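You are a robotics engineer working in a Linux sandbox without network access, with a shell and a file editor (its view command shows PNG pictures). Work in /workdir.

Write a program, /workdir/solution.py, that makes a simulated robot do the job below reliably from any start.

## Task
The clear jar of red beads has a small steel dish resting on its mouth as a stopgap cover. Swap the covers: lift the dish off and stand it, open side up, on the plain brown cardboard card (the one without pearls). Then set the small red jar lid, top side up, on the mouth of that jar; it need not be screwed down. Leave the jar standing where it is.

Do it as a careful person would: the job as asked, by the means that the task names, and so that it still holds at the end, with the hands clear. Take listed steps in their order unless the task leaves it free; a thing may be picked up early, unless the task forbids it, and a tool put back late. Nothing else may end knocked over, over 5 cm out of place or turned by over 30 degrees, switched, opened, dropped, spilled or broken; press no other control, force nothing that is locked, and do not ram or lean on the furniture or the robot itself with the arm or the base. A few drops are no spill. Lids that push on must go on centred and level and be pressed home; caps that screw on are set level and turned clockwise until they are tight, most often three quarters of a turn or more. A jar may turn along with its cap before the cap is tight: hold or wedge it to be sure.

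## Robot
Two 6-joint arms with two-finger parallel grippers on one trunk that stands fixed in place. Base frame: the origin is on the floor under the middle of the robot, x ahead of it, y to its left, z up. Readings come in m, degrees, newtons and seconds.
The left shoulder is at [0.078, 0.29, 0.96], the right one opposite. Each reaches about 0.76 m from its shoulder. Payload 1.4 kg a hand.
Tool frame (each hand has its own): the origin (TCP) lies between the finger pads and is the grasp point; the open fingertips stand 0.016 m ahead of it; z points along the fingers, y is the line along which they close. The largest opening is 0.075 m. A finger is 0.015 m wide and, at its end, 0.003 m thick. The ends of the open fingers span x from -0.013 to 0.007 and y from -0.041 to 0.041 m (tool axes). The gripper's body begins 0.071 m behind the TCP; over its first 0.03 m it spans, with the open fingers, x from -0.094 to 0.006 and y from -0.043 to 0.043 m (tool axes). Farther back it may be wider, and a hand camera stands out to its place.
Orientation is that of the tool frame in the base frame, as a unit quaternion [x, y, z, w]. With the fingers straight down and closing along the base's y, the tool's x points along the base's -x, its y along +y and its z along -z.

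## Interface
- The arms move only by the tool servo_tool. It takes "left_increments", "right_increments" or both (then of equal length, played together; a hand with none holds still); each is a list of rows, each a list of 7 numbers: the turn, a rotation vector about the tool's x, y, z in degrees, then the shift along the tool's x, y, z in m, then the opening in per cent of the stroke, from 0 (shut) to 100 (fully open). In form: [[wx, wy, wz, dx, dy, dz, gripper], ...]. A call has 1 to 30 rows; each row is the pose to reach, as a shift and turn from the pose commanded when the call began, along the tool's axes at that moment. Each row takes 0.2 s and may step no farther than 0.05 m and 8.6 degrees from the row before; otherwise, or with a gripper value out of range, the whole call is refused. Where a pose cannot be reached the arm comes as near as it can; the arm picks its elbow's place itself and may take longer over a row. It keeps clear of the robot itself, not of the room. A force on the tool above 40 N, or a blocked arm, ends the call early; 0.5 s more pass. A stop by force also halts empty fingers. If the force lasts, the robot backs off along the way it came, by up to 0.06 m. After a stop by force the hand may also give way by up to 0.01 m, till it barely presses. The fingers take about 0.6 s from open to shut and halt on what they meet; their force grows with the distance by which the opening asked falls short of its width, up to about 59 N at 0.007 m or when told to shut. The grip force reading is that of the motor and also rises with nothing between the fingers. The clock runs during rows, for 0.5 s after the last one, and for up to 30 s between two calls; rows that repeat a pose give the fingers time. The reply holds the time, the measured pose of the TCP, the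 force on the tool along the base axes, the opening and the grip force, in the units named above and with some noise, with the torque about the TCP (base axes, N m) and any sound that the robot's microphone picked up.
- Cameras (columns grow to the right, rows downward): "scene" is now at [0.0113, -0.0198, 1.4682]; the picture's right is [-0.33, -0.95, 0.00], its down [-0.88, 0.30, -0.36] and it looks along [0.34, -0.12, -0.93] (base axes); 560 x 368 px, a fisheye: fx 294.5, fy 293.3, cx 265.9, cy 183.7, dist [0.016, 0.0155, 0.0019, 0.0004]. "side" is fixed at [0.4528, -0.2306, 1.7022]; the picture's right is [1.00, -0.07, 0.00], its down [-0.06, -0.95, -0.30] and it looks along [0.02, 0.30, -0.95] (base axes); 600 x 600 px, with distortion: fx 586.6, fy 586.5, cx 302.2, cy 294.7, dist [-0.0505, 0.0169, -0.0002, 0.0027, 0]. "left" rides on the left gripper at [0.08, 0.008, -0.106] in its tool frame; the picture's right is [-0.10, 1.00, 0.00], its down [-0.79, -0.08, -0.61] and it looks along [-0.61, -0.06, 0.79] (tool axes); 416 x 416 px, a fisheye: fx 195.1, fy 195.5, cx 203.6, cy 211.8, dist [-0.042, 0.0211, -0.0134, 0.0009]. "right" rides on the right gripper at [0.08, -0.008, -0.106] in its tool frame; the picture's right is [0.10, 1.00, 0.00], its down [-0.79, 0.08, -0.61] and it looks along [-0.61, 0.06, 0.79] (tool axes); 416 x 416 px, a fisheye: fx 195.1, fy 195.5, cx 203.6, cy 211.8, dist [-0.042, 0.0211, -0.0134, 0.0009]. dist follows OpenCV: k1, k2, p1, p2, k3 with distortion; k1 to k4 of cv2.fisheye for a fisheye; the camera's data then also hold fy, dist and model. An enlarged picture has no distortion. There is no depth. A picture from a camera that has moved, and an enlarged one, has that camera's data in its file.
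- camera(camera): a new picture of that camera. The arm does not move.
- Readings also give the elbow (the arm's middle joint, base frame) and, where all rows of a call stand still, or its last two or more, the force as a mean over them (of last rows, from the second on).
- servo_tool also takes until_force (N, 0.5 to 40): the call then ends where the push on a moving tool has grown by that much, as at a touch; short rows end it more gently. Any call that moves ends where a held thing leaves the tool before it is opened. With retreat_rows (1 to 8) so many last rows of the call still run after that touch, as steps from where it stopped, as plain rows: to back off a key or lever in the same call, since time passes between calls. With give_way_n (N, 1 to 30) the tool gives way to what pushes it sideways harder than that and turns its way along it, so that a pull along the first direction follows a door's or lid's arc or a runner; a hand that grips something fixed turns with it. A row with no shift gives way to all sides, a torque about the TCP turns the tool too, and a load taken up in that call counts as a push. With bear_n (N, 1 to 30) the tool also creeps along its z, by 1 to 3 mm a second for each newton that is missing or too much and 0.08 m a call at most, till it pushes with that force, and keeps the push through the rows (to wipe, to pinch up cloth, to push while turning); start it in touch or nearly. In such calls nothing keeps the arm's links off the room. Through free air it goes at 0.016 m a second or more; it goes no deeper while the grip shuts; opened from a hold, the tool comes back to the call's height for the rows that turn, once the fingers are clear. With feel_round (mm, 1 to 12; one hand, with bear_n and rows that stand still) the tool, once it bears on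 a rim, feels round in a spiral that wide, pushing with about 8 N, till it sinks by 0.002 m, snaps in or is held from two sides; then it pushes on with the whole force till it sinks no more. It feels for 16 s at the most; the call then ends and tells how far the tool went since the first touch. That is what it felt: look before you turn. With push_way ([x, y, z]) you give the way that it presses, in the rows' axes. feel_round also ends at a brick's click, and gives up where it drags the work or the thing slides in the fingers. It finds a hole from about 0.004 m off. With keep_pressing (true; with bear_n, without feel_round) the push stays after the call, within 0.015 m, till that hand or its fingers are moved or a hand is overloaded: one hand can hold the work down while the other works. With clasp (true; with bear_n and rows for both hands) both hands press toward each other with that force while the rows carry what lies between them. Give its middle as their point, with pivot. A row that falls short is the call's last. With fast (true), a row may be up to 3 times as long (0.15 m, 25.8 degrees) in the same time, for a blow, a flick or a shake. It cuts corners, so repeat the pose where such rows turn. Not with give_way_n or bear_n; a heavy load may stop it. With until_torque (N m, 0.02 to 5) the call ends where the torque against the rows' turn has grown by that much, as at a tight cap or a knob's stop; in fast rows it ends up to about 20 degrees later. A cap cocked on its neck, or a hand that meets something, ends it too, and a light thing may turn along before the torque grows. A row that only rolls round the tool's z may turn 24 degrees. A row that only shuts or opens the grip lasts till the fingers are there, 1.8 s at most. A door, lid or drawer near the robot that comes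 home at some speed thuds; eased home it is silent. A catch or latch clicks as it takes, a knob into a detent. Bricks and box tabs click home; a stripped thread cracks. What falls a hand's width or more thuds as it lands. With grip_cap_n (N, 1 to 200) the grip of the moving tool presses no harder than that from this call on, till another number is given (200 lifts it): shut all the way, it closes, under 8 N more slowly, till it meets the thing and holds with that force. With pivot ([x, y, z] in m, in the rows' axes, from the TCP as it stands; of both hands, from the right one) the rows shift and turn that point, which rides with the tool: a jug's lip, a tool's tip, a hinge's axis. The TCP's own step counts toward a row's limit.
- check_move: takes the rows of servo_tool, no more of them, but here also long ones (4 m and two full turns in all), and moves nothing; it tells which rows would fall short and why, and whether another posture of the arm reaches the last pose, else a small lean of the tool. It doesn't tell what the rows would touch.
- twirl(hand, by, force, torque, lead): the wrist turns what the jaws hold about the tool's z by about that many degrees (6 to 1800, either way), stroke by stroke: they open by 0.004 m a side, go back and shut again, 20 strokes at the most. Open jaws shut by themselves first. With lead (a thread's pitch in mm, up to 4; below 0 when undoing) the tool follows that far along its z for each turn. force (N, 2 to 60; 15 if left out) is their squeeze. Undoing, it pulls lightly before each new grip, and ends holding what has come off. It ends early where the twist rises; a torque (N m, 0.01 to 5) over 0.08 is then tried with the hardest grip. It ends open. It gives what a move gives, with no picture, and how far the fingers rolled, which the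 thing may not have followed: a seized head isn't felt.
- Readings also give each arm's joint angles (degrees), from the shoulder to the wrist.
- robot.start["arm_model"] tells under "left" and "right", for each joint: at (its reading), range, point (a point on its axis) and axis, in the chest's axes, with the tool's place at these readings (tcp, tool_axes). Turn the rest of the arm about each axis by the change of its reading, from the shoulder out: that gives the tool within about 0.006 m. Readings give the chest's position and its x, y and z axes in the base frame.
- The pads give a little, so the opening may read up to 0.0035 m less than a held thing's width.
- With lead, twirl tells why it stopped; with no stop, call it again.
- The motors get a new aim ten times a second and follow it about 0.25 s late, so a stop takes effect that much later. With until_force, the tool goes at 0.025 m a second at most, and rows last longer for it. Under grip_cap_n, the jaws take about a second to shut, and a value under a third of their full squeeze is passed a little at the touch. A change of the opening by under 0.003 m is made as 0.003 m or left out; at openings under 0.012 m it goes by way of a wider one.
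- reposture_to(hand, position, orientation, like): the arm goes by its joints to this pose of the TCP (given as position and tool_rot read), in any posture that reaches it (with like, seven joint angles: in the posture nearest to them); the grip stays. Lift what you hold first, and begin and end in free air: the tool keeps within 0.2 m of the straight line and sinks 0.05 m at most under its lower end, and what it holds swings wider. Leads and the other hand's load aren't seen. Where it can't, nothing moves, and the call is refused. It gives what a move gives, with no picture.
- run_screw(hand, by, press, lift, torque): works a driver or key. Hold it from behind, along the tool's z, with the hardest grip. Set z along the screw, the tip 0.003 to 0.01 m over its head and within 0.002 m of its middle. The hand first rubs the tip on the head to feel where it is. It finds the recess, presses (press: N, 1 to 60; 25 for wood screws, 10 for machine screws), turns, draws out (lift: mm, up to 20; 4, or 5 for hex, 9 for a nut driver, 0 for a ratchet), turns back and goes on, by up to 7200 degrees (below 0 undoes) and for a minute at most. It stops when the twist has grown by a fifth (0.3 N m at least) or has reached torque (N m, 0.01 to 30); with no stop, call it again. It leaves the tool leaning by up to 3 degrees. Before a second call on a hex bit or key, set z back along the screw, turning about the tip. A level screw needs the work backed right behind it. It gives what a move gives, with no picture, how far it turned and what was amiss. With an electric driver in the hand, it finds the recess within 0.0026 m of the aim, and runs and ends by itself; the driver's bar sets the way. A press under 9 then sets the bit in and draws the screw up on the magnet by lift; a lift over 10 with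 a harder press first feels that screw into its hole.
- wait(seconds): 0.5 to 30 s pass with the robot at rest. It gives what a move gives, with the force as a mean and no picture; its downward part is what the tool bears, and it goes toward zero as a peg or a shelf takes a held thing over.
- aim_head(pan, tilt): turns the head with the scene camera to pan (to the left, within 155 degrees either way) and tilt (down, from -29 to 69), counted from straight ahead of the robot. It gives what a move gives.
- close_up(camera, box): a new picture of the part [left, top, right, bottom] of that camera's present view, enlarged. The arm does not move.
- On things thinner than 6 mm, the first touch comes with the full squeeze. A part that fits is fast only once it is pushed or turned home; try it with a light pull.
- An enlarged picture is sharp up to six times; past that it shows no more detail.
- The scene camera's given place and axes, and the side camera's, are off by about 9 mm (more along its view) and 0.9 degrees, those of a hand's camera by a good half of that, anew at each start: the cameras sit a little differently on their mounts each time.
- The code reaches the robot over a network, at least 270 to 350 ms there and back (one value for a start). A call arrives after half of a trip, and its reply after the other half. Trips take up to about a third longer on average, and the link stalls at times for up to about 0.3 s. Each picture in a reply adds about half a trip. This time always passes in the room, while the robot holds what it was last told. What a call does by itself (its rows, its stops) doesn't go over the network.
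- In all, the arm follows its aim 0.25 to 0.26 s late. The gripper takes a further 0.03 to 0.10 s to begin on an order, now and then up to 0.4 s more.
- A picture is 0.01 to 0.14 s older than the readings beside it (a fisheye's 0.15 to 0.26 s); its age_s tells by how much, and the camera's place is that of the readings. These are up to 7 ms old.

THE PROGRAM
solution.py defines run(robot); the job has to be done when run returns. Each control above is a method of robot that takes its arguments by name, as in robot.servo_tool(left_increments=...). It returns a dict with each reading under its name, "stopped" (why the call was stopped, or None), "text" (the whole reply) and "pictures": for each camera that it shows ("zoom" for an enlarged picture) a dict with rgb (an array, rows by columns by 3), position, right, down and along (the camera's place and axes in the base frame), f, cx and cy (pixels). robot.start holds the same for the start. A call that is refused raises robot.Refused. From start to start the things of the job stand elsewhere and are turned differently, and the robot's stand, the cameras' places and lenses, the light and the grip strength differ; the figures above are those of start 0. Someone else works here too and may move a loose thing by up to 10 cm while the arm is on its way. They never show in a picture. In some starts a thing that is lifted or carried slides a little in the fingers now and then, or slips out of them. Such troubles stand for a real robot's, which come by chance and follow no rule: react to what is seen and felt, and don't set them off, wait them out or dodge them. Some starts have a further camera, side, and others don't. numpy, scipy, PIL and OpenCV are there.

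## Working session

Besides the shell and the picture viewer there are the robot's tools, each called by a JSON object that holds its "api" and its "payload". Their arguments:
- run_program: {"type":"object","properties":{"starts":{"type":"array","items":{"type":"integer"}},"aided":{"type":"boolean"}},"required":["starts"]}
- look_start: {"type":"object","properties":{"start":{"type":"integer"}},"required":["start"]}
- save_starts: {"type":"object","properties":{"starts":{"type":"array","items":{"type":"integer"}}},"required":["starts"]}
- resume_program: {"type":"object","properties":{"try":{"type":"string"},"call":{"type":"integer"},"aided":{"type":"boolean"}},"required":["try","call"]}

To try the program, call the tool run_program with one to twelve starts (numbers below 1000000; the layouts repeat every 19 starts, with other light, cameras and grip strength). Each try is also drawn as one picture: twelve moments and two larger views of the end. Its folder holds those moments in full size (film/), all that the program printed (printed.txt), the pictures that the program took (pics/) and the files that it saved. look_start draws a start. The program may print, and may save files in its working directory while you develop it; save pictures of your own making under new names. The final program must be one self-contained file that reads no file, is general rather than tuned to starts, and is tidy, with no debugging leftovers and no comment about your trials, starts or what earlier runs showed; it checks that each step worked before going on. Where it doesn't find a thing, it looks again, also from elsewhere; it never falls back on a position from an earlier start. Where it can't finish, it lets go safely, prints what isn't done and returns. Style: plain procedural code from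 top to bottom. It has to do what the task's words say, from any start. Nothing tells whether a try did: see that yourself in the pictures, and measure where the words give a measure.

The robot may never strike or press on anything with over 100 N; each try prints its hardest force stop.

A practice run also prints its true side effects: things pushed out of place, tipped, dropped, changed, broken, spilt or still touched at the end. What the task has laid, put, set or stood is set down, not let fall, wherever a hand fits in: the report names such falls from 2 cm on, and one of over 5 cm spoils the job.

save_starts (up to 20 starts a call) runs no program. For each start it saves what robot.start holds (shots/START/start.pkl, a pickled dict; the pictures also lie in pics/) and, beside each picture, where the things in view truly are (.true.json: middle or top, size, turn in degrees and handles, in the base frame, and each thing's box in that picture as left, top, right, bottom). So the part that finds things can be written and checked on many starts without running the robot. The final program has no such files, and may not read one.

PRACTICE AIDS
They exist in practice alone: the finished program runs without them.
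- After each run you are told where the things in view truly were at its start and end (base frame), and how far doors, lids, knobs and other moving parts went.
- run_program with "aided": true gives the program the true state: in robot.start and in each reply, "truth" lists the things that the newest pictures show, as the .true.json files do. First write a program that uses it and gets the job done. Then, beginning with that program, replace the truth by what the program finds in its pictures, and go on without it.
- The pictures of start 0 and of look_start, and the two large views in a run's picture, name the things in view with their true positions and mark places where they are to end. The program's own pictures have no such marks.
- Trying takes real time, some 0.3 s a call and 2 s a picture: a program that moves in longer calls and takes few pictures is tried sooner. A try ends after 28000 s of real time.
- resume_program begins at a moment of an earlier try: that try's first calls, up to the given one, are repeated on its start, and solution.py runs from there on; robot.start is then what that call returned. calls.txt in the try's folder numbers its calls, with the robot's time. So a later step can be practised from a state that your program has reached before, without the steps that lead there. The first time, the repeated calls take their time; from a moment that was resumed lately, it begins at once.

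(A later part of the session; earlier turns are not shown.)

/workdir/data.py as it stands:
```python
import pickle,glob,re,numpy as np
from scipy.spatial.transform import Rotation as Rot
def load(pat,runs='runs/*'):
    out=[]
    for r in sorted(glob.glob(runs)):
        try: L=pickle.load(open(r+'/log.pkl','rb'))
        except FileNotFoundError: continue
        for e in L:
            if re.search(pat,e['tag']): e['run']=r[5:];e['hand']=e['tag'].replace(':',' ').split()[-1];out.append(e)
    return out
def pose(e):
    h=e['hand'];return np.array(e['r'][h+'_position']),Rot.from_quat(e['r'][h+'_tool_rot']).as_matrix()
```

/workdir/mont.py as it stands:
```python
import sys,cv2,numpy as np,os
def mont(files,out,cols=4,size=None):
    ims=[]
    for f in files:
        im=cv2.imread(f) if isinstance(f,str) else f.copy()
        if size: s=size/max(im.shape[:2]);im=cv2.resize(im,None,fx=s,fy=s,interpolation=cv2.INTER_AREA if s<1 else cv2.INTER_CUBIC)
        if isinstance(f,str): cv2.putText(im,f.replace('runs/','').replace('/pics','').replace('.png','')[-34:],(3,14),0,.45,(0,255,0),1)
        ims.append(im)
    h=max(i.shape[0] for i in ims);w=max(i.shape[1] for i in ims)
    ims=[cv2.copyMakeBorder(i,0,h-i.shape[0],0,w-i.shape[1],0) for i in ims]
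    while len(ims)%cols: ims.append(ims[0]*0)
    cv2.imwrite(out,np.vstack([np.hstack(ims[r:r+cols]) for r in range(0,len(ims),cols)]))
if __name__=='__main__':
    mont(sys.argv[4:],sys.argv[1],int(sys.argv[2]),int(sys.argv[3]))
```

View /workdir/pics/m.png

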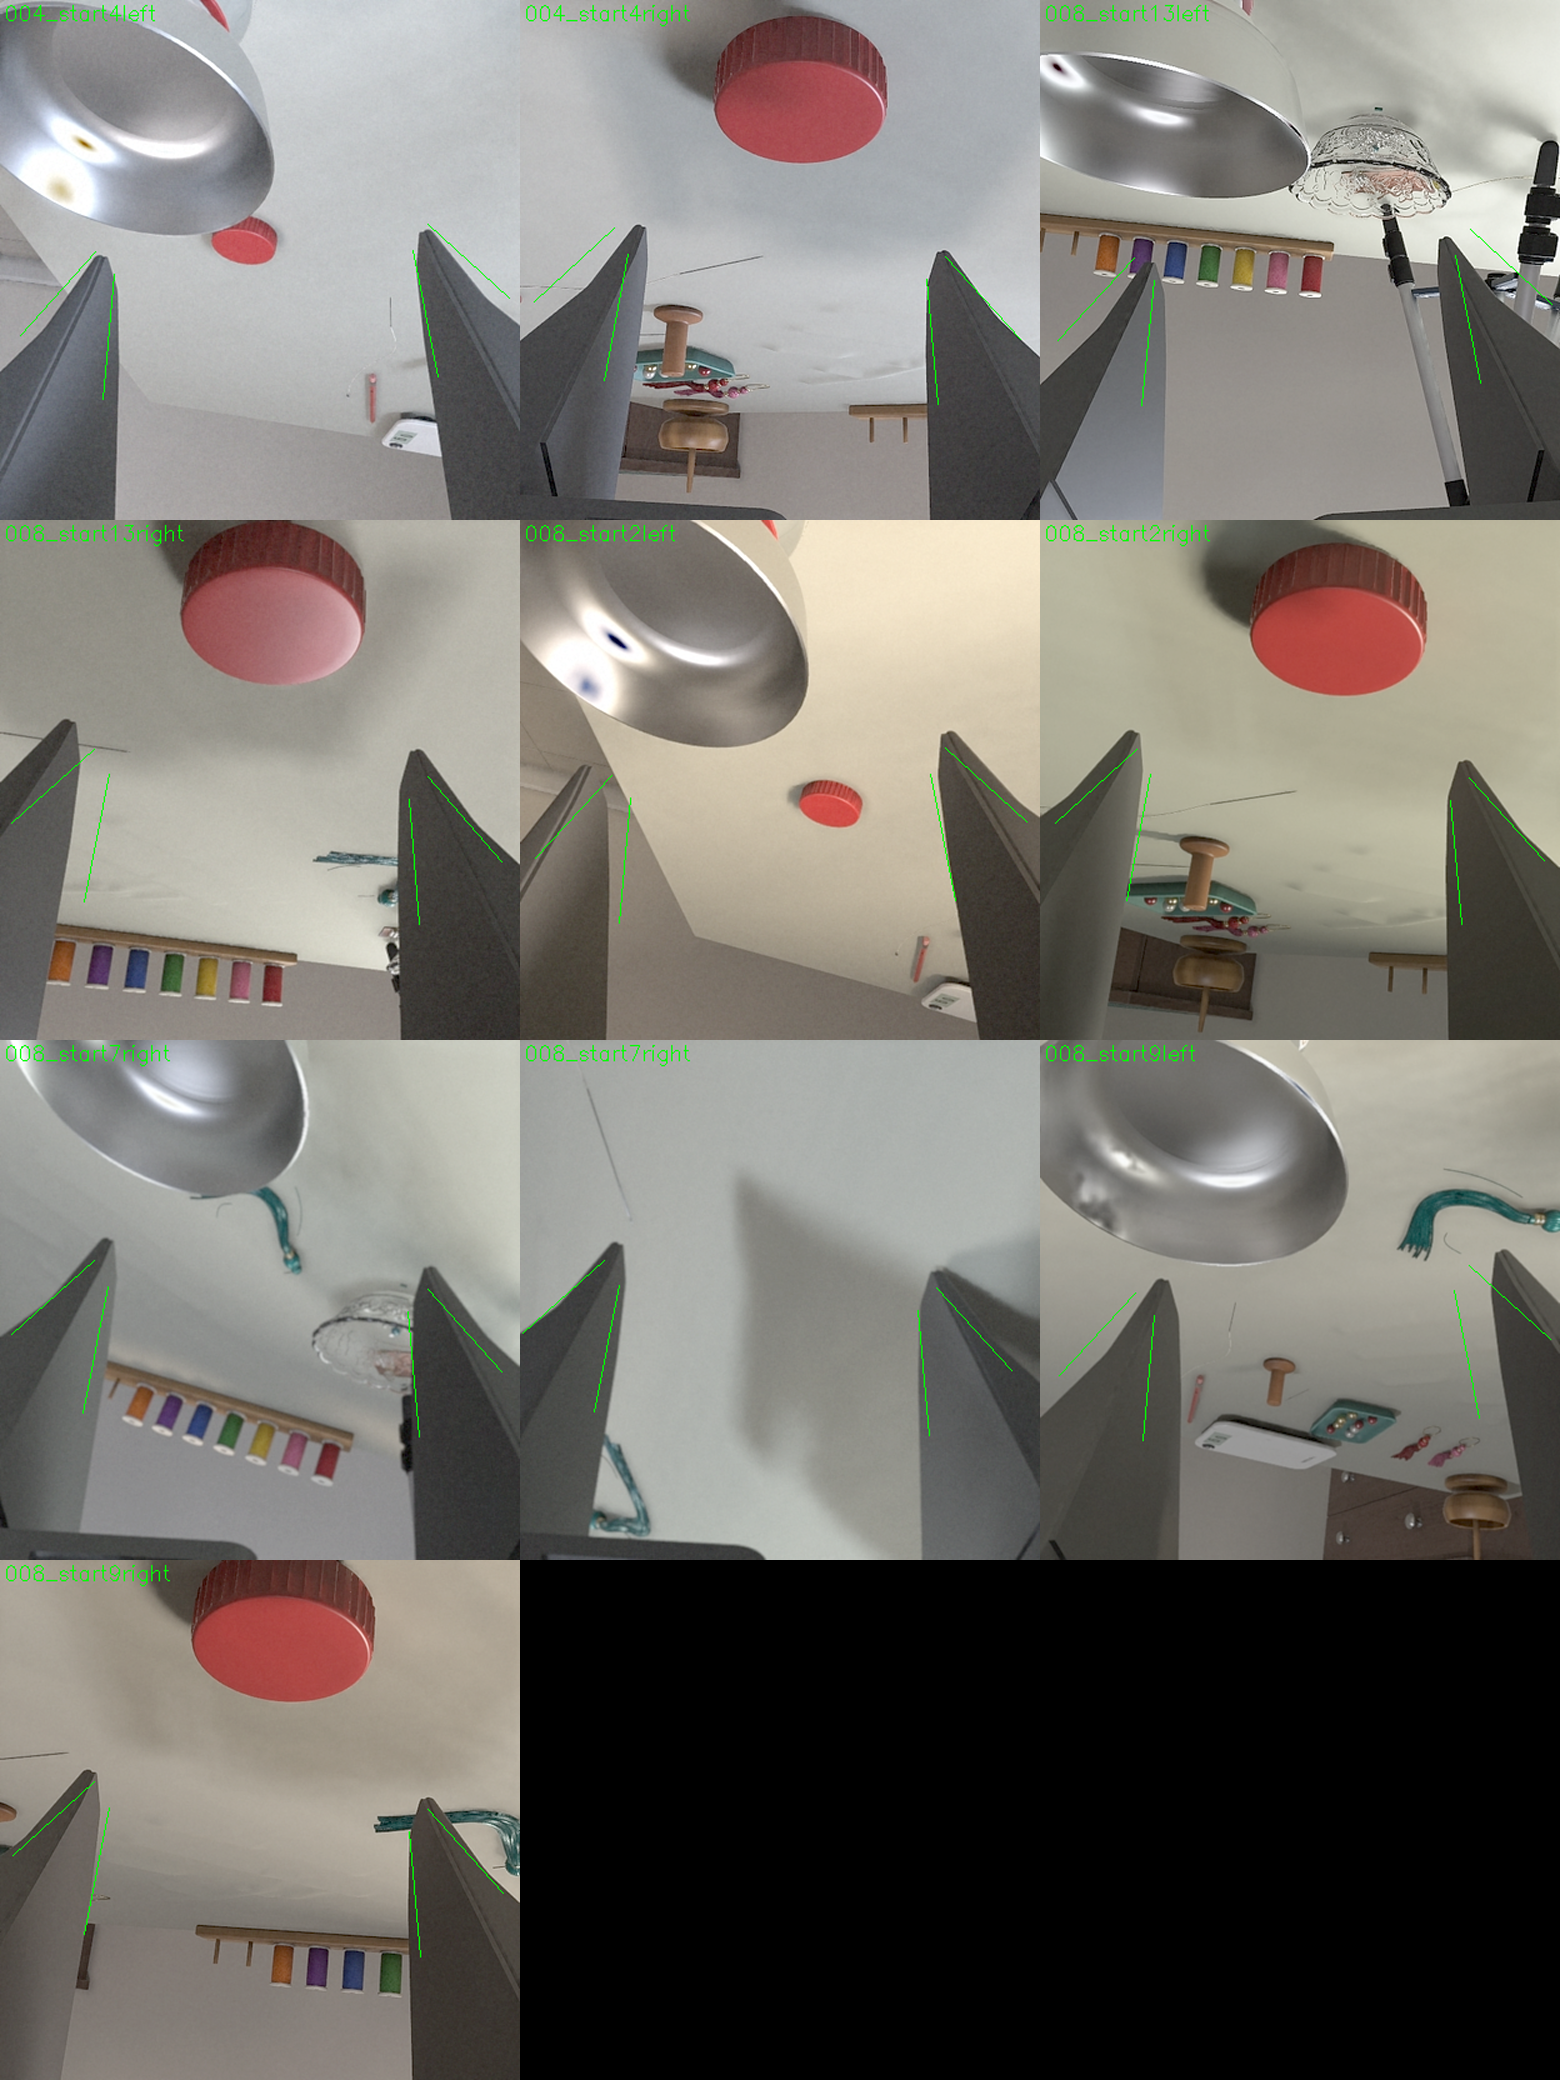

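```bash
cd /workdir; cat > vis.py <<'E'
import cv2
import numpy as np
from scipy.spatial.transform import Rotation

UP = np.array([0.0, 0.0, 1.0])
TABLE = 0.76
DISH_RADIUS, DISH_HEIGHT = 0.045, 0.035
LID_RADIUS, LID_HEIGHT = 0.023, 0.013
JAR_HEIGHT = 0.088
CARD_SIZE = (0.10, 0.06, 0.002)
COLLAR = dict(outer=0.02275, inner=0.020, top=-0.013, bottom=-0.0148)
LID = dict(low=0.0227, side=0.023, top=0.0222)
FINGER = dict(k=0.2, m=0.5, t=0.002, x0=0.005, x1=-0.005)


def unit(v):
    return v / (np.linalg.norm(v, axis=-1, keepdims=True) + 1e-12)


def turn(axis, degrees):
    return Rotation.from_euler(axis, degrees, degrees=True).as_matrix()


def project(view, points):
    """Pixels of base-frame points in a fisheye or an enlarged picture."""
    d = (points - view['position']) @ np.array([view['right'], view['down'], view['along']]).T
    if view.get('model') == 'fisheye':
        r = np.hypot(d[..., 0], d[..., 1]) + 1e-12
        angle = np.arctan2(r, d[..., 2])
        scale = angle * np.polyval([*view['dist'][::-1], 1], angle ** 2) / r
    else:
        scale = 1 / np.maximum(d[..., 2], 1e-3)
    focal = [view['f'], view.get('fy', view['f'])]
    return d[..., :2] * scale[..., None] * focal + [view['cx'], view['cy']]


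# An outline is a table with a row for each edge point: its place and direction in the thing's
# own frame, and on which side the thing's colour lies (1 left, -1 right, 0 not known).

def line(start, end, count, side=1):
    start, end = np.array(start, float), np.array(end, float)
    steps = (np.arange(count)[:, None] + 0.5) / count
    return np.c_[start + steps * (end - start), np.tile([*unit(end - start), side], (count, 1))]


def arc(radius, height, first, last, count, side=1):
    a = first + (last - first) * (np.arange(count) + 0.5) / count
    c, s, one = np.cos(a), np.sin(a), np.ones(count)
    return np.c_[radius * c, radius * s, height * one, -s, c, 0 * one, side * one]


def grazing(eye, radius):
    """Angles round a cylinder between which it faces the eye, and the first one again."""
    half = np.arccos(min(0.95, radius / (np.hypot(eye[0], eye[1]) + 1e-9)))
    return np.arctan2(eye[1], eye[0]) + np.array([-half, half, 2 * np.pi - half])


def lid_outline(eye):
    a, b, c = grazing(eye, LID_RADIUS)
    left, right = (LID['side'] * np.array([np.cos(t), np.sin(t), 0]) for t in (a, b))
    return np.r_[arc(LID['low'], 0, a, b, 36), arc(LID['top'], LID_HEIGHT, b, c, 36),
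                 line(right + 0.001 * UP, right + 0.011 * UP, 8), line(left + 0.011 * UP, left + 0.001 * UP, 8)]


def collar_outline(eye):
    a, b, c = grazing(eye, COLLAR['outer'])
    return np.r_[arc(COLLAR['outer'], COLLAR['bottom'], a, b, 36), arc(COLLAR['outer'], COLLAR['top'], b, c, 36),
                 arc(COLLAR['inner'], COLLAR['top'], a + .2, b - .2, 18, -1), arc(COLLAR['inner'], COLLAR['bottom'], b + .4, c - .4, 18, -1)]


def dish_outline(eye):
    return arc(DISH_RADIUS, DISH_HEIGHT, 0, 2 * np.pi, 80, 0)


def card_outline(eye):
    corners = np.array([[1, 1, 2], [-1, 1, 2], [-1, -1, 2], [1, -1, 2]]) * CARD_SIZE / 2
    return np.vstack([line(corners[i], corners[(i + 1) % 4], 12) for i in range(4)])


def finger_outline(eye, half=0.0375):
    rows = []
    F = FINGER
    for s in (1, -1):
        path = np.array([[F['x0'], half + F['t'] + F['k'] * .02, -0.004], [F['x0'], half + F['t'], 0.016], [F['x0'], half, 0.016],
                         [F['x1'], half, 0.016], [F['x1'] - F['m'] * .02, half, -0.004]]) * [1, s, 1]
        rows += [line(path[i], path[i + 1], n, 0) for i, n in enumerate((14, 3, 8, 10))]
    return np.vstack(rows)


def colour(view, name):
    """How red, how tan or how bright each pixel is, with the light's colour taken out."""
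    rgb = cv2.GaussianBlur(view['rgb'].astype(np.float32), (0, 0), 0.7)
    if name == 'bright':
        return 0.5 * np.log(rgb.mean(2) + 20)
    light = rgb.reshape(-1, 3)[::7]
    light = light[(light[:, 1] >= np.median(light[:, 1]))]
    cast = np.median(light / (light[:, 1:2] + 1), axis=0)
    r, g, b = np.moveaxis(rgb / cast.astype(np.float32), 2, 0)
    if name == 'red':
        return np.clip((r - np.maximum(g, b)) / (r + g + 15), 0, 0.35)
    return 1.5 * np.clip((r - b) / (r + b + 15), 0, 0.3)


def sample(image, pixels):
    flat = pixels.reshape(-1, pixels.shape[-2], 2).astype(np.float32)
    parts = [cv2.remap(image, flat[i:i + 30000], None, cv2.INTER_LINEAR, borderMode=cv2.BORDER_REPLICATE)
             for i in range(0, len(flat), 30000)]
    return np.concatenate(parts).reshape(pixels.shape[:-1] + image.shape[2:])


def trace(view, outline, places, axes):
    """Pixels of an outline and their normals, which point to its left, for one or many places."""
    points = places[..., None, :] + outline[:, :3] @ axes.T
    pixels = project(view, points)
    along = unit(project(view, points + 1e-4 * outline[:, 3:6] @ axes.T) - pixels)
    return pixels, along[..., ::-1] * [1, -1]


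def inside(view, pixels):
    return np.all((pixels > 3) & (pixels < np.array(view['rgb'].shape[1::-1]) - 4), axis=-1)


def search(view, kind, places, axes, blur=2.0):
    """How well the picture's edges agree with the thing's outline at each of many places."""
    shape, name = KINDS[kind]
    smooth = cv2.GaussianBlur(colour(view, name), (0, 0), blur)
    slope = np.dstack(np.gradient(smooth)[::-1]) * blur
    slope /= np.sqrt((slope ** 2).sum(2, keepdims=True) + 0.012 ** 2)
    outline = shape((view['position'] - places.mean(0)) @ axes)[::2]
    scores = []
    for i in range(0, len(places), 5000):
        pixels, normals = trace(view, outline, places[i:i + 5000], axes)
        g = sample(slope, pixels)
        across = (g * normals).sum(-1)
        agree = 2 * across ** 2 - (g ** 2).sum(-1)
        agree = np.where(across * outline[:, 6] < 0, -across ** 2, agree)
        scores.append((np.maximum(agree, -0.2) * inside(view, pixels)).mean(1))
    return np.concatenate(scores)


def refine(view, kind, place, axes, spread=(0.02, 0.02, 0.02), lean=4.0, hidden=None):
    """Draws the outline onto the nearest edges. Gives place, axes and the share of it that was found."""
    shape, name = KINDS[kind]
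    tint = colour(view, name)
    rgb = cv2.GaussianBlur(np.sqrt(view['rgb'].astype(np.float32) / 255), (0, 0), 0.7)
    first_place, first_axes = place, axes
    prior = np.diag(np.r_[1 / np.array(spread), 1 / np.radians([lean, lean, 30 if kind == 'card' else lean])])
    for reach in (9, 7, 5, 4, 3, 2.5, 2, 2):
        outline = shape((view['position'] - place) @ axes)
        pixels, normals = trace(view, outline, place, axes)
        offsets = np.arange(-reach - 1, reach + 1.1, 0.5)
        ladder = pixels[:, None] + offsets[:, None] * normals[:, None]
        if reach > 3:
            step = np.gradient(sample(tint, ladder), 0.5, axis=1)
            step = np.where(outline[:, 6:] == 0, np.abs(step), step * outline[:, 6:])
        else:
            step = np.linalg.norm(np.gradient(sample(rgb, ladder), 0.5, axis=1), axis=2) / 2
        rows = np.arange(len(outline))
        peaks = (step[:, 1:-1] >= step[:, :-2]) & (step[:, 1:-1] > step[:, 2:])
        best = 1 + np.argmax(step[:, 1:-1] * peaks * np.exp(-(offsets[1:-1] / reach) ** 2), axis=1)
        before, peak, after = (step[rows, best + i] for i in (-1, 0, 1))
        miss = offsets[best] + 0.25 * np.clip((after - before) / np.maximum(2 * peak - before - after, 1e-9), -1, 1)
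        visible = inside(view, pixels)
        if hidden is not None:
            visible &= sample(hidden, pixels[None])[0] == 0
        found = visible & peaks[rows, best - 1] & (peak > 0.004)
        arms = outline[:, :3] @ axes.T
        shift = np.stack([((project(view, place + arms + e * 1e-5) - pixels) * normals).sum(1) * 1e5 for e in np.eye(3)], 1)
        slopes = np.c_[shift, np.cross(arms, shift)]
        drift = np.r_[place - first_place, Rotation.from_matrix(axes @ first_axes.T).as_rotvec()]
        change = np.zeros(6)
        for _ in range(4):
            weight = found * np.minimum(peak / 0.015, 1) / (1 + ((miss - slopes @ change) / (0.3 * reach)) ** 2) / (0.6 * reach)
            change = np.linalg.lstsq(np.r_[slopes * weight[:, None], prior], np.r_[miss * weight, -prior @ drift], rcond=None)[0]
        place, axes = place + change[:3], Rotation.from_rotvec(change[3:]).as_matrix() @ axes
    good = found & (np.abs(miss - slopes @ change) < 1.0)
    view['last'] = (pixels, pixels + normals * miss[:, None], good, miss - slopes @ change)
    return place, axes, good.sum() / max(visible.sum(), 0.4 * len(outline))


def spot(view, kind, guess, axes, reach, depth, **options):
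    """Finds a thing near a guess: `reach` across the line of sight, `depth` along it."""
    sight = guess - view['position']
    right = unit(np.cross(sight, view['down']))
    pixel = np.linalg.norm(project(view, guess + 0.001 * right) - project(view, guess)) / 0.001
    step = max(3 / pixel, reach / 18)
    across = np.arange(-reach, reach + step, step)
    along = np.linspace(-depth, depth, 2 * int(depth / (0.03 * np.linalg.norm(sight))) + 1)
    grid = np.stack(np.meshgrid(across, across, along), -1).reshape(-1, 3)
    places = guess + grid @ np.array([right, unit(np.cross(sight, right)), unit(sight)])
    scores = search(view, kind, places, axes, max(1.5, 0.55 * step * pixel))
    fits = []
    for _ in range(3):
        best = places[np.argmax(scores)]
        fits.append(refine(view, kind, best, axes, **options))
        scores = np.where(np.linalg.norm(places - best, axis=1) < 0.008, -1, scores)
        if fits[-1][2] > 0.8:
            break
    return max(fits, key=lambda fit: fit[2])


KINDS = {'lid': (lid_outline, 'red'), 'jar': (collar_outline, 'red'), 'dish': (dish_outline, 'bright'),
         'card': (card_outline, 'tan'), 'fingers': (finger_outline, 'bright')}
E
cat > draw.py <<'E'
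import cv2,numpy as np
def draw(view,fits,text='',S=1.0):
    im=cv2.resize(view['rgb'][:,:,::-1],None,fx=S,fy=S,interpolation=cv2.INTER_CUBIC)
    for px,ed,good,res in fits:
        for a,g in zip(px,good):
            if np.abs(a).max()<5000: cv2.circle(im,tuple(int(v) for v in ((a+.5)*S-.5)*16),20,(0,255,0) if g else (255,0,255),-1,cv2.LINE_AA,4)
    cv2.putText(im,text,(3,16),0,.55,(255,255,0),1);return im
E
cat > t1.py <<'E'
from data import *
import vis,time
from vis import *
from draw import draw
from mont import mont
np.set_printoptions(precision=2,suppress=True,linewidth=170)
E=load('^tips')
ims=[];RES=[]
for e in E:
    p,R=pose(e);t=time.time();q,A,s=spot(e['pic'],'fingers',p,R,.018,.015,lean=.5)
    print(e['run'],e['hand'],(q-p)@R*1000,Rot.from_matrix(R.T@A).as_rotvec(degrees=True),round(s,2),round(time.time()-t,2))
    ims.append(draw(e['pic'],[e['pic']['last']],e['run']));e['q']=q
# shape fit
from scipy.optimize import minimize
def cost(x):
    FINGER.update(k=x[0],m=x[1],t=x[2]/100,x1=x[3]/100);c=0
    for e in E:
        refine(e['pic'],'fingers',e['q'],pose(e)[1],lean=.5);c+=np.minimum(np.abs(e['pic']['last'][3]),2).mean()
    return c/len(E)
r=minimize(cost,[.2,.5,.2,-.5],method='Nelder-Mead',options=dict(maxfev=120,initial_simplex=np.array([.2,.5,.2,-.5])+np.r_[np.zeros((1,4)),np.diag([-.08,.2,-.05,.2])]));print(r.x*100,r.fun)
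cost(r.x);ims=[]
for e in E:
    p,R=pose(e);q,A,s=spot(e['pic'],'fingers',p,R,.018,.015,lean=.5)
    print(e['run'],e['hand'],(q-p)@R*1000,Rot.from_matrix(R.T@A).as_rotvec(degrees=True),round(s,2))
    ims.append(draw(e['pic'],[e['pic']['last']],e['run'])[130:])
mont(ims[:8],'pics/m.png',4)
E
python t1.py
```

```text
004_start4 left [ 0.53  0.35 -2.02] [-0.23  0.09  0.18] 0.74 0.11
004_start4 right [-2.15  3.2   7.56] [ 0.03  0.1  -0.02] 0.77 0.1
008_start13 left [-7.17 -2.01 10.47] [ 0.07  0.06 -0.09] 0.66 0.09
008_start13 right [10.76 -5.   -5.2 ] [ 0.07  0.13 -0.05] 0.69 0.1
008_start2 left [ 11.    -0.97 -10.31] [ 0.01  0.09 -0.05] 0.64 0.1
008_start2 right [ 6.2  -1.56 -1.54] [-0.07  0.1   0.08] 0.67 0.1
008_start7 right [5.13 1.5  2.66] [-0.01  0.08  0.02] 0.71 0.1
008_start7 right [3.4  1.03 2.9 ] [-0.09  0.07  0.14] 0.73 0.1
008_start9 left [ 6.3   7.47 -4.25] [ 0.01  0.13 -0.02] 0.71 0.1
008_start9 right [ 6.14 -1.14 -4.01] [0.02 0.12 0.02] 0.54 0.1
[ 18.06  36.43  15.94 -32.64] 0.49345173410327126
004_start4 left [ 1.31  0.36 -2.02] [-0.19  0.02  0.13] 0.66
004_start4 right [-1.38  3.14  7.5 ] [-0.07 -0.03  0.07] 0.67
008_start13 left [-6.38 -1.96 10.51] [ 0.12 -0.06 -0.15] 0.69
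008_start13 right [ 10.45  -2.8  -12.29] [ 0.12 -0.02 -0.11] 0.66
008_start2 left [  5.61  -1.4  -11.91] [-0.09 -0.02  0.06] 0.59
008_start2 right [ 6.94 -1.59 -1.56] [-0.11  0.03  0.14] 0.63
008_start7 right [5.89 1.46 2.67] [-0.09  0.05  0.12] 0.63
008_start7 right [ 2.68 -1.46 -4.11] [-0.    0.08  0.04] 0.47
008_start9 left [ 7.    7.47 -4.27] [ 0.03  0.02 -0.03] 0.59
008_start9 right [ 6.89 -1.17 -4.03] [-0.04  0.05  0.03] 0.59
```

View /workdir/pics/m.png

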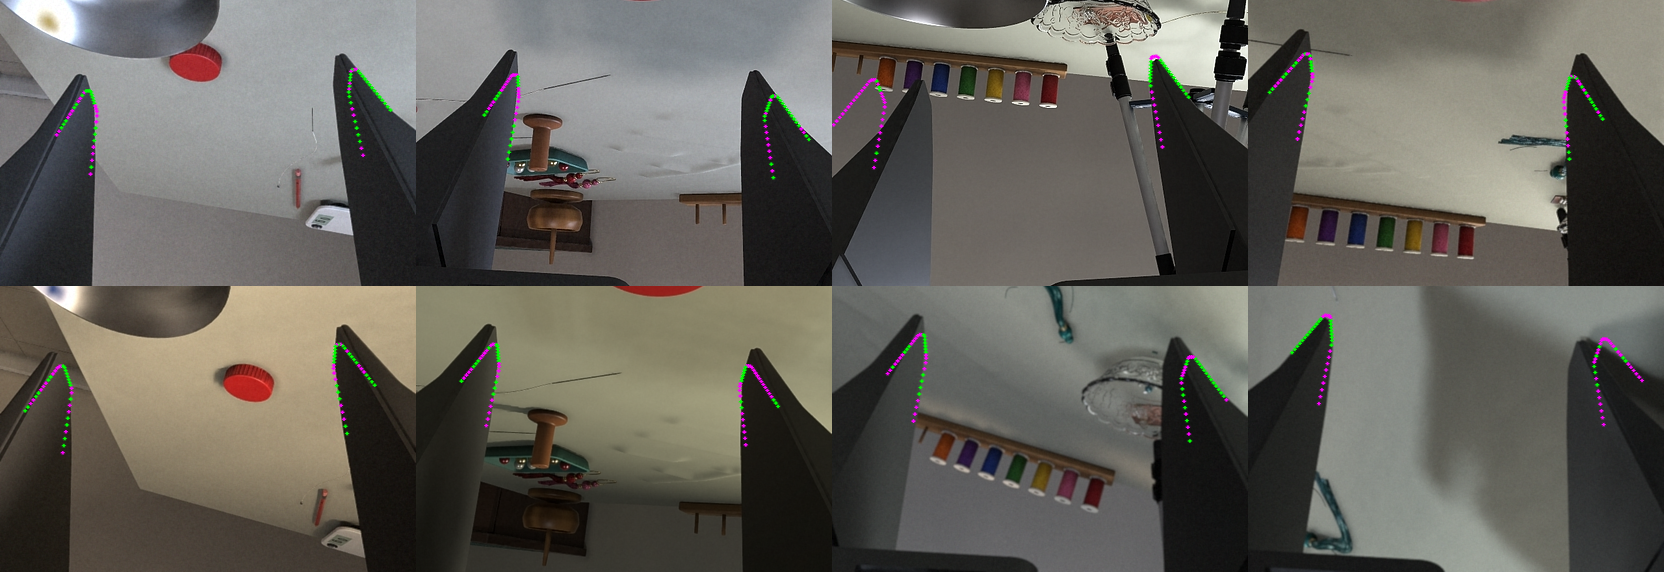

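```bash
cd /workdir; cat > t1.py <<'E'
from data import *
from vis import *
from scipy.optimize import least_squares
np.set_printoptions(precision=1,suppress=True,linewidth=170)
E=load('^tips')
for i in (1,5,0):
    e=E[i];v=e['pic'];p,R=pose(e);g=cv2.GaussianBlur(v['rgb'].astype(np.float32).mean(2),(0,0),.8)
    ap={1:[(98,181),(338,201)],5:[(75,169),(341,193)],0:[(82,205),(340,185)]}[i]
    T=np.array([[.005,-.0383,.016],[.005,.0383,.016]])
    d=least_squares(lambda d:(project(v,p+(T+d)@R.T)-ap).ravel(),np.zeros(3));print(e['run'],e['hand'],d.x*1000,d.fun);d=d.x
    eye=(v['position']-p)@R-d
    def ray(u,w): return (v['along']+v['right']*(u-v['cx'])/v['f']+v['down']*(w-v['cy'])/v['f'])@R
    for (u0,w0),s in zip(ap,(-1,1)):
        out=[];inn=[]
        for dw in (3,8,14,20,28,36,46,60,80):
            w=w0+dw;row=g[w];thr=(g[w0-8,u0]+g[w0+25,u0+5*s])/2
            c=u0+int(s*dw*.35)
            a=c
            while row[a]<thr and a>0:a-=1
            b=c
            while row[b]<thr and b<415:b+=1
            a=a+(row[a]-thr)/(row[a]-row[a+1]+1e-9);b=b-(row[b]-thr)/(row[b]-row[b-1]+1e-9)
            o,n=(a,b) if s<0 else (b,a)
            r=ray(o,w);P=eye+r*(.005-eye[0])/r[0];out.append([P[2]*1000,abs(P[1])*1000-37.5])
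            r=ray(n,w);P=eye+r*(s*.0375-eye[1])/r[1];inn.append([P[2]*1000,P[0]*1000])
        print(' outer z,thick',np.array(out).T[0],np.array(out).T[1]);print(' inner z,x',np.array(inn).T[0],np.array(inn).T[1])
E
python t1.py
```

```text
004_start4 right [-2.5  3.5  6.2] [ 0.  -0.3 -0.   0.3]
 outer z,thick [ 13.6  10.5   7.    3.6  -0.8  -4.9  -9.7 -16.3 -24.7] [ 3.4  4.   4.6  5.2  6.   6.7  7.7 10.3 13.9]
 inner z,x [15.7 15.6 15.8 15.7 15.3 13.7 11.3  8.   3.5] [  4.1   2.3  -0.   -2.2  -5.   -7.1  -9.4 -12.6 -17.2]
 outer z,thick [ 14.7  11.9   8.7   5.5   1.4  -2.4  -7.1 -13.  -20.8] [ 2.7  3.2  3.8  4.4  5.1  5.8  6.7  8.6 11.9]
 inner z,x [17.9 17.9 17.9 17.8 17.2 15.2 12.6  9.   4. ] [  2.7   0.7  -1.7  -4.1  -7.   -8.9 -11.2 -14.3 -18.8]
008_start2 right [ 6.9 -1.3 -4. ] [-0.   0.3  0.  -0.3]
 outer z,thick [ 14.   11.2   7.8   4.7   0.6  -3.2  -7.8 -13.8  10.1] [  3.    3.5   4.1   4.6   5.3   6.    6.9   8.9 162.8]
 inner z,x [17.5 17.5 17.5 17.4 17.4 16.4 14.2 11.2 28.3] [  3.4   1.7  -0.3  -2.3  -5.   -7.2  -9.3 -12.3 -33.5]
 outer z,thick [ 14.4  11.8   8.8   5.8   2.1  -1.5  -5.7 -11.3 -18.4] [2.1 2.6 3.1 3.5 4.2 4.8 5.5 6.8 9.7]
 inner z,x [19.2 19.2 19.2 19.1 18.9 17.3 14.8 11.6  7. ] [  1.8   0.   -2.2  -4.3  -7.2  -9.1 -11.2 -14.2 -18.4]
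004_start4 left [ 0.4  0.7 -3.5] [ 0.1  0.7 -0.1 -0.7]
 outer z,thick [ 15.2  12.6   9.6   6.7   3.   -0.6  -4.8 -10.4 -17.6] [ 3.4  3.9  4.4  4.9  5.6  6.7  7.4  8.5 11.6]
 inner z,x [16.9 16.9 16.9 16.9 16.5 14.7 12.5  9.1  4.7] [  3.5   1.7  -0.6  -2.9  -5.7  -7.6  -9.8 -12.7 -17. ]
 outer z,thick [ 13.7  10.9   7.7   4.6   0.7  -3.1  -7.5 -13.4 -19.8] [ 2.6  3.   3.5  4.1  4.7  5.3  6.1  7.7 -1.2]
 inner z,x [18.5 18.4 18.5 18.4 18.5 17.1 14.8 11.7  7.4] [  2.3   0.6  -1.6  -3.7  -6.8  -8.8 -11.  -14.1 -18.5]
```

```bash
cd /workdir; python - <<'E'
s=open('vis.py').read()
s=s.replace("FINGER = dict(k=0.2, m=0.5, t=0.002, x0=0.005, x1=-0.005)","FINGER = dict(k=0.18, m=0.95, t=0.0026, x0=0.005, x1=-0.005)")
s=s.replace("[F['x1'] - F['m'] * .02, half, -0.004]","[F['x1'] - F['m'] * .01, half, 0.006]").replace("line(path[i], path[i + 1], n, 0)","line(path[i], path[i + 1], n, -s)")
open('vis.py','w').write(s)
E
cat > t1.py <<'E'
from data import *
import vis,time
from vis import *
from draw import draw
from mont import mont
np.set_printoptions(precision=2,suppress=True,linewidth=170)
E=load('^tips')
for e in E:
    p,R=pose(e);q,A,s=spot(e['pic'],'fingers',p,R,.018,.015,lean=.5);e['q']=q
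from scipy.optimize import minimize
def cost(x):
    FINGER.update(k=x[0],m=x[1],t=x[2]/100,x1=x[3]/100);c=0
    for e in E:
        refine(e['pic'],'fingers',e['q'],pose(e)[1],lean=.5);c+=np.minimum(np.abs(e['pic']['last'][3]),2).mean()
    return c/len(E)
x0=np.array([.18,.95,.26,-.5]);print(cost(x0))
r=minimize(cost,x0,method='Nelder-Mead',options=dict(maxfev=100,initial_simplex=x0+np.r_[np.zeros((1,4)),np.diag([-.03,.1,-.05,.1])]));print(r.x*100,r.fun)
cost(r.x);ims=[]
for e in E:
    p,R=pose(e);q,A,s=spot(e['pic'],'fingers',p,R,.018,.015,lean=.5)
    print(e['run'],e['hand'],(q-p)@R*1000,Rot.from_matrix(R.T@A).as_rotvec(degrees=True),round(s,2))
    ims.append(draw(e['pic'],[e['pic']['last']],e['run'])[130:320])
mont(ims[:8],'pics/m.png',4)
E
python t1.py
```

```text
0.28277907323013146
[ 17.68  98.43  27.87 -54.36] 0.16594649893439312
004_start4 left [-0.07  0.27 -2.07] [-0.34  0.02  0.19] 0.99
004_start4 right [-2.78  3.28  7.45] [ 0.14 -0.05 -0.07] 0.97
008_start13 left [-7.85 -2.08 10.4 ] [-0.   -0.09 -0.03] 0.97
008_start13 right [10.23 -5.   -5.23] [ 0.08 -0.07 -0.06] 0.97
008_start2 left [ 10.75  -1.19 -11.75] [ 0.33 -0.02 -0.32] 0.93
008_start2 right [ 5.63 -1.55 -1.5 ] [-0.05  0.03  0.04] 0.97
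008_start7 right [4.58 1.52 2.68] [ 0.02  0.08 -0.03] 0.99
008_start7 right [2.94 1.09 2.84] [-0.02  0.05  0.01] 0.97
008_start9 left [ 5.74  7.47 -4.29] [ 0.03  0.01 -0.02] 0.99
008_start9 right [ 5.55 -1.15 -3.93] [ 0.02  0.02 -0.13] 0.94
```

View /workdir/pics/m.png

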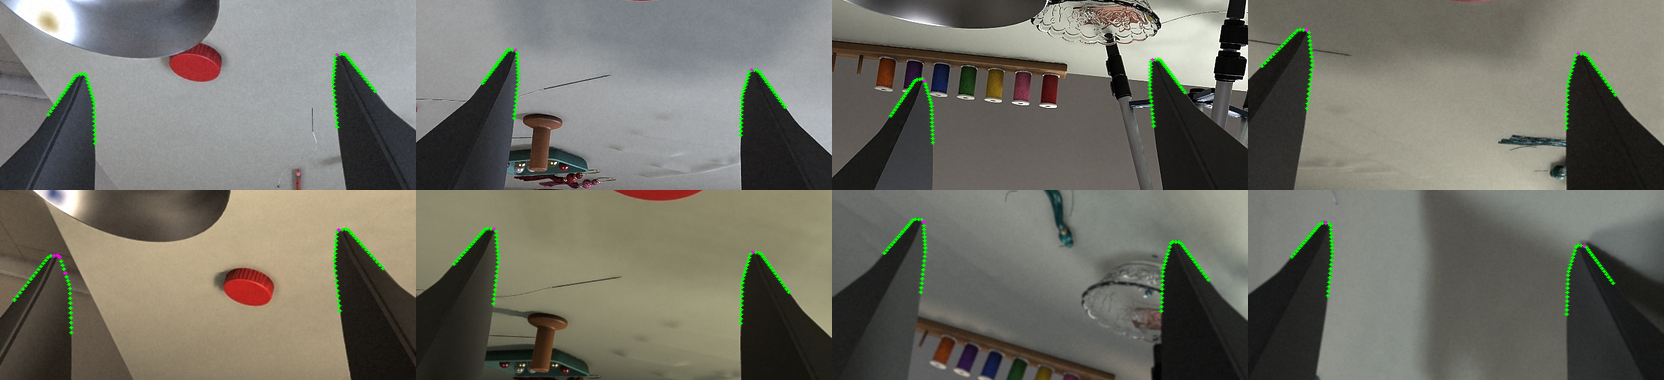

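```bash
cd /workdir; sed -i 's/FINGER = dict.*/FINGER = dict(k=0.177, m=0.98, t=0.0028, x0=0.005, x1=-0.0054)/' vis.py; cat > t2.py <<'E'
from data import *
import vis,time,sys
from vis import *
from draw import draw
from mont import mont
np.set_printoptions(precision=1,suppress=True,linewidth=170)
cal={}
for e in load('^tips'):
    p,R=pose(e);q,A,s=spot(e['pic'],'fingers',p,R,.018,.015,lean=.5);cal.setdefault((e['run'],e['hand']),(q-p)@R)
def fix(e):
    p,R=pose(e);e['pic']['position']=e['pic']['position']-R@cal[e['run'],e['hand']];return e['pic']
NAME={'lid':('jar lid',-.0065),'jar':('red bead jar',.044),'dish':('steel dish',-.0175),'card':('plain winding card',-.001)}
def true(e,k): return np.array(e['truth'][NAME[k][0]]['centre'])+NAME[k][1]*UP
def tilt(A): return np.degrees(A[:2,2])
if __name__=='__main__':
  rng=np.random.default_rng(0);ims=[]
  for kind,pat in (('dish','^(dish_(near|mid|at|up|held)|card_low|card_done):zoom [lr]'),('lid','^(lid_(near|at|up)|done):zoom'),('jar','^jar_high'),('card','^card_(far|near):')):
    if kind not in sys.argv: continue
    for e in load(pat):
        v=fix(e);T=true(e,kind);A0=np.eye(3)
        if kind=='card': A0=turn('z',e['truth']['plain winding card']['turn']+5) if 'turn' in e['truth']['plain winding card'] else print(e['truth']['plain winding card'])
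        t=time.time();q,A,s=spot(v,kind,T+rng.normal(0,.005,3),A0,.035,.035,lean=6)
        print(e['run'][4:],e['tag'].split(':')[0],(q-T)*1000,tilt(A),round(s,2),round(time.time()-t,1))
        ims.append(draw(v,[v['last']],e['run'][4:]+e['tag']+' %.2f'%s))
  mont(ims,'pics/m.png',7,228)
E
python t2.py dish
```

```text
start4 dish_near [  0.  -11.1   4. ] [1.2 0.7] 0.94 0.2
start4 dish_at [ 2.  -8.5  4. ] [1.  1.3] 0.86 0.2
start4 dish_up [  1.9 -14.7   0.6] [ 1.7 -2.9] 0.85 0.2
start4 card_low [  6.5 -10.5  -0.9] [ 0.1 -1.6] 0.76 0.2
start4 card_done [ 1.7 -4.6  2.3] [0.9 0.1] 0.96 0.1
start13 dish_near [ 8.  -7.6 14.4] [-2.  4.] 0.95 0.1
start13 dish_mid [ -0.5 -24.5  18.3] [ 1.  -1.1] 0.68 0.2
start13 dish_at [49.7 -2.5 10.6] [2.5 2.2] 0.69 0.2
start13 dish_up [ 58.  -26.7   4.9] [-1.  -1.6] 0.55 0.2
start13 dish_held [  7.5 -49.8  14.3] [ 1.3 -0.8] 0.72 0.2
start13 card_low [ -1.  -41.7  15.9] [1.8 0.3] 0.72 0.2
start13 card_done [ 5.1 -9.9 10.4] [-1.2  3. ] 0.94 0.1
start2 dish_near [ 6.9 -8.4 -3.2] [-3.8 -1.8] 1.0 0.1
start2 dish_mid [ 5.  -9.  -3.3] [-4.  -1.6] 0.94 0.1
start2 dish_at [  2.5 -12.6  -4.4] [-3.6 -0.4] 0.72 0.2
start2 dish_up [  3.  -10.7  -3.1] [-1.6  1.4] 0.86 0.2
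start2 dish_held [ 4.4 -2.7 -4.7] [-3.7 -0. ] 0.8 0.2
start2 card_low [ 3.7 -2.2 -4. ] [-3.8  0.4] 0.8 0.2
start2 card_done [ 7.3  3.2 -3.6] [-3.2 -2.7] 0.86 0.2
start7 dish_near [ -2.6  -8.4 -10.9] [ 4.6 -0.2] 0.82 0.1
start7 dish_mid [ -1.2  -9.3 -10.5] [ 4.6 -0.2] 0.81 0.1
start7 dish_at [ 1.5 -8.7 -9.7] [ 3.5 -0.7] 0.71 0.2
start7 dish_up [-24.8   1.5   9. ] [-0.4 -0.5] 0.34 0.1
start7 dish_held [-13.1  56.6  25.6] [0. 0.] 0.0 0.1
start7 card_low [ 5.1 53.4 31.1] [0. 0.] 0.0 0.1
start7 card_done [-22.6 -43.6 -19.5] [ 3.6 -2.4] 0.52 0.1
start9 dish_near [-0.2 -6.8  5.1] [2.3 3.7] 0.91 0.1
start9 dish_mid [ 0.5 -5.7  5.1] [2.4 3.8] 0.9 0.1
start9 dish_at [-2.3  7.1  9.9] [1.7 2. ] 0.49 0.2
start9 dish_up [ 1.3 -1.7  5.6] [ 2.1 -0.6] 0.82 0.2
start9 dish_held [ 1.7 -4.9  4. ] [ 0.7 -0.8] 0.8 0.2
start9 card_low [-0.  -5.4  4. ] [ 0.6 -1.1] 0.8 0.2
start9 card_done [ -2.6 -11.2   4. ] [1.7 3.6] 0.89 0.1
```

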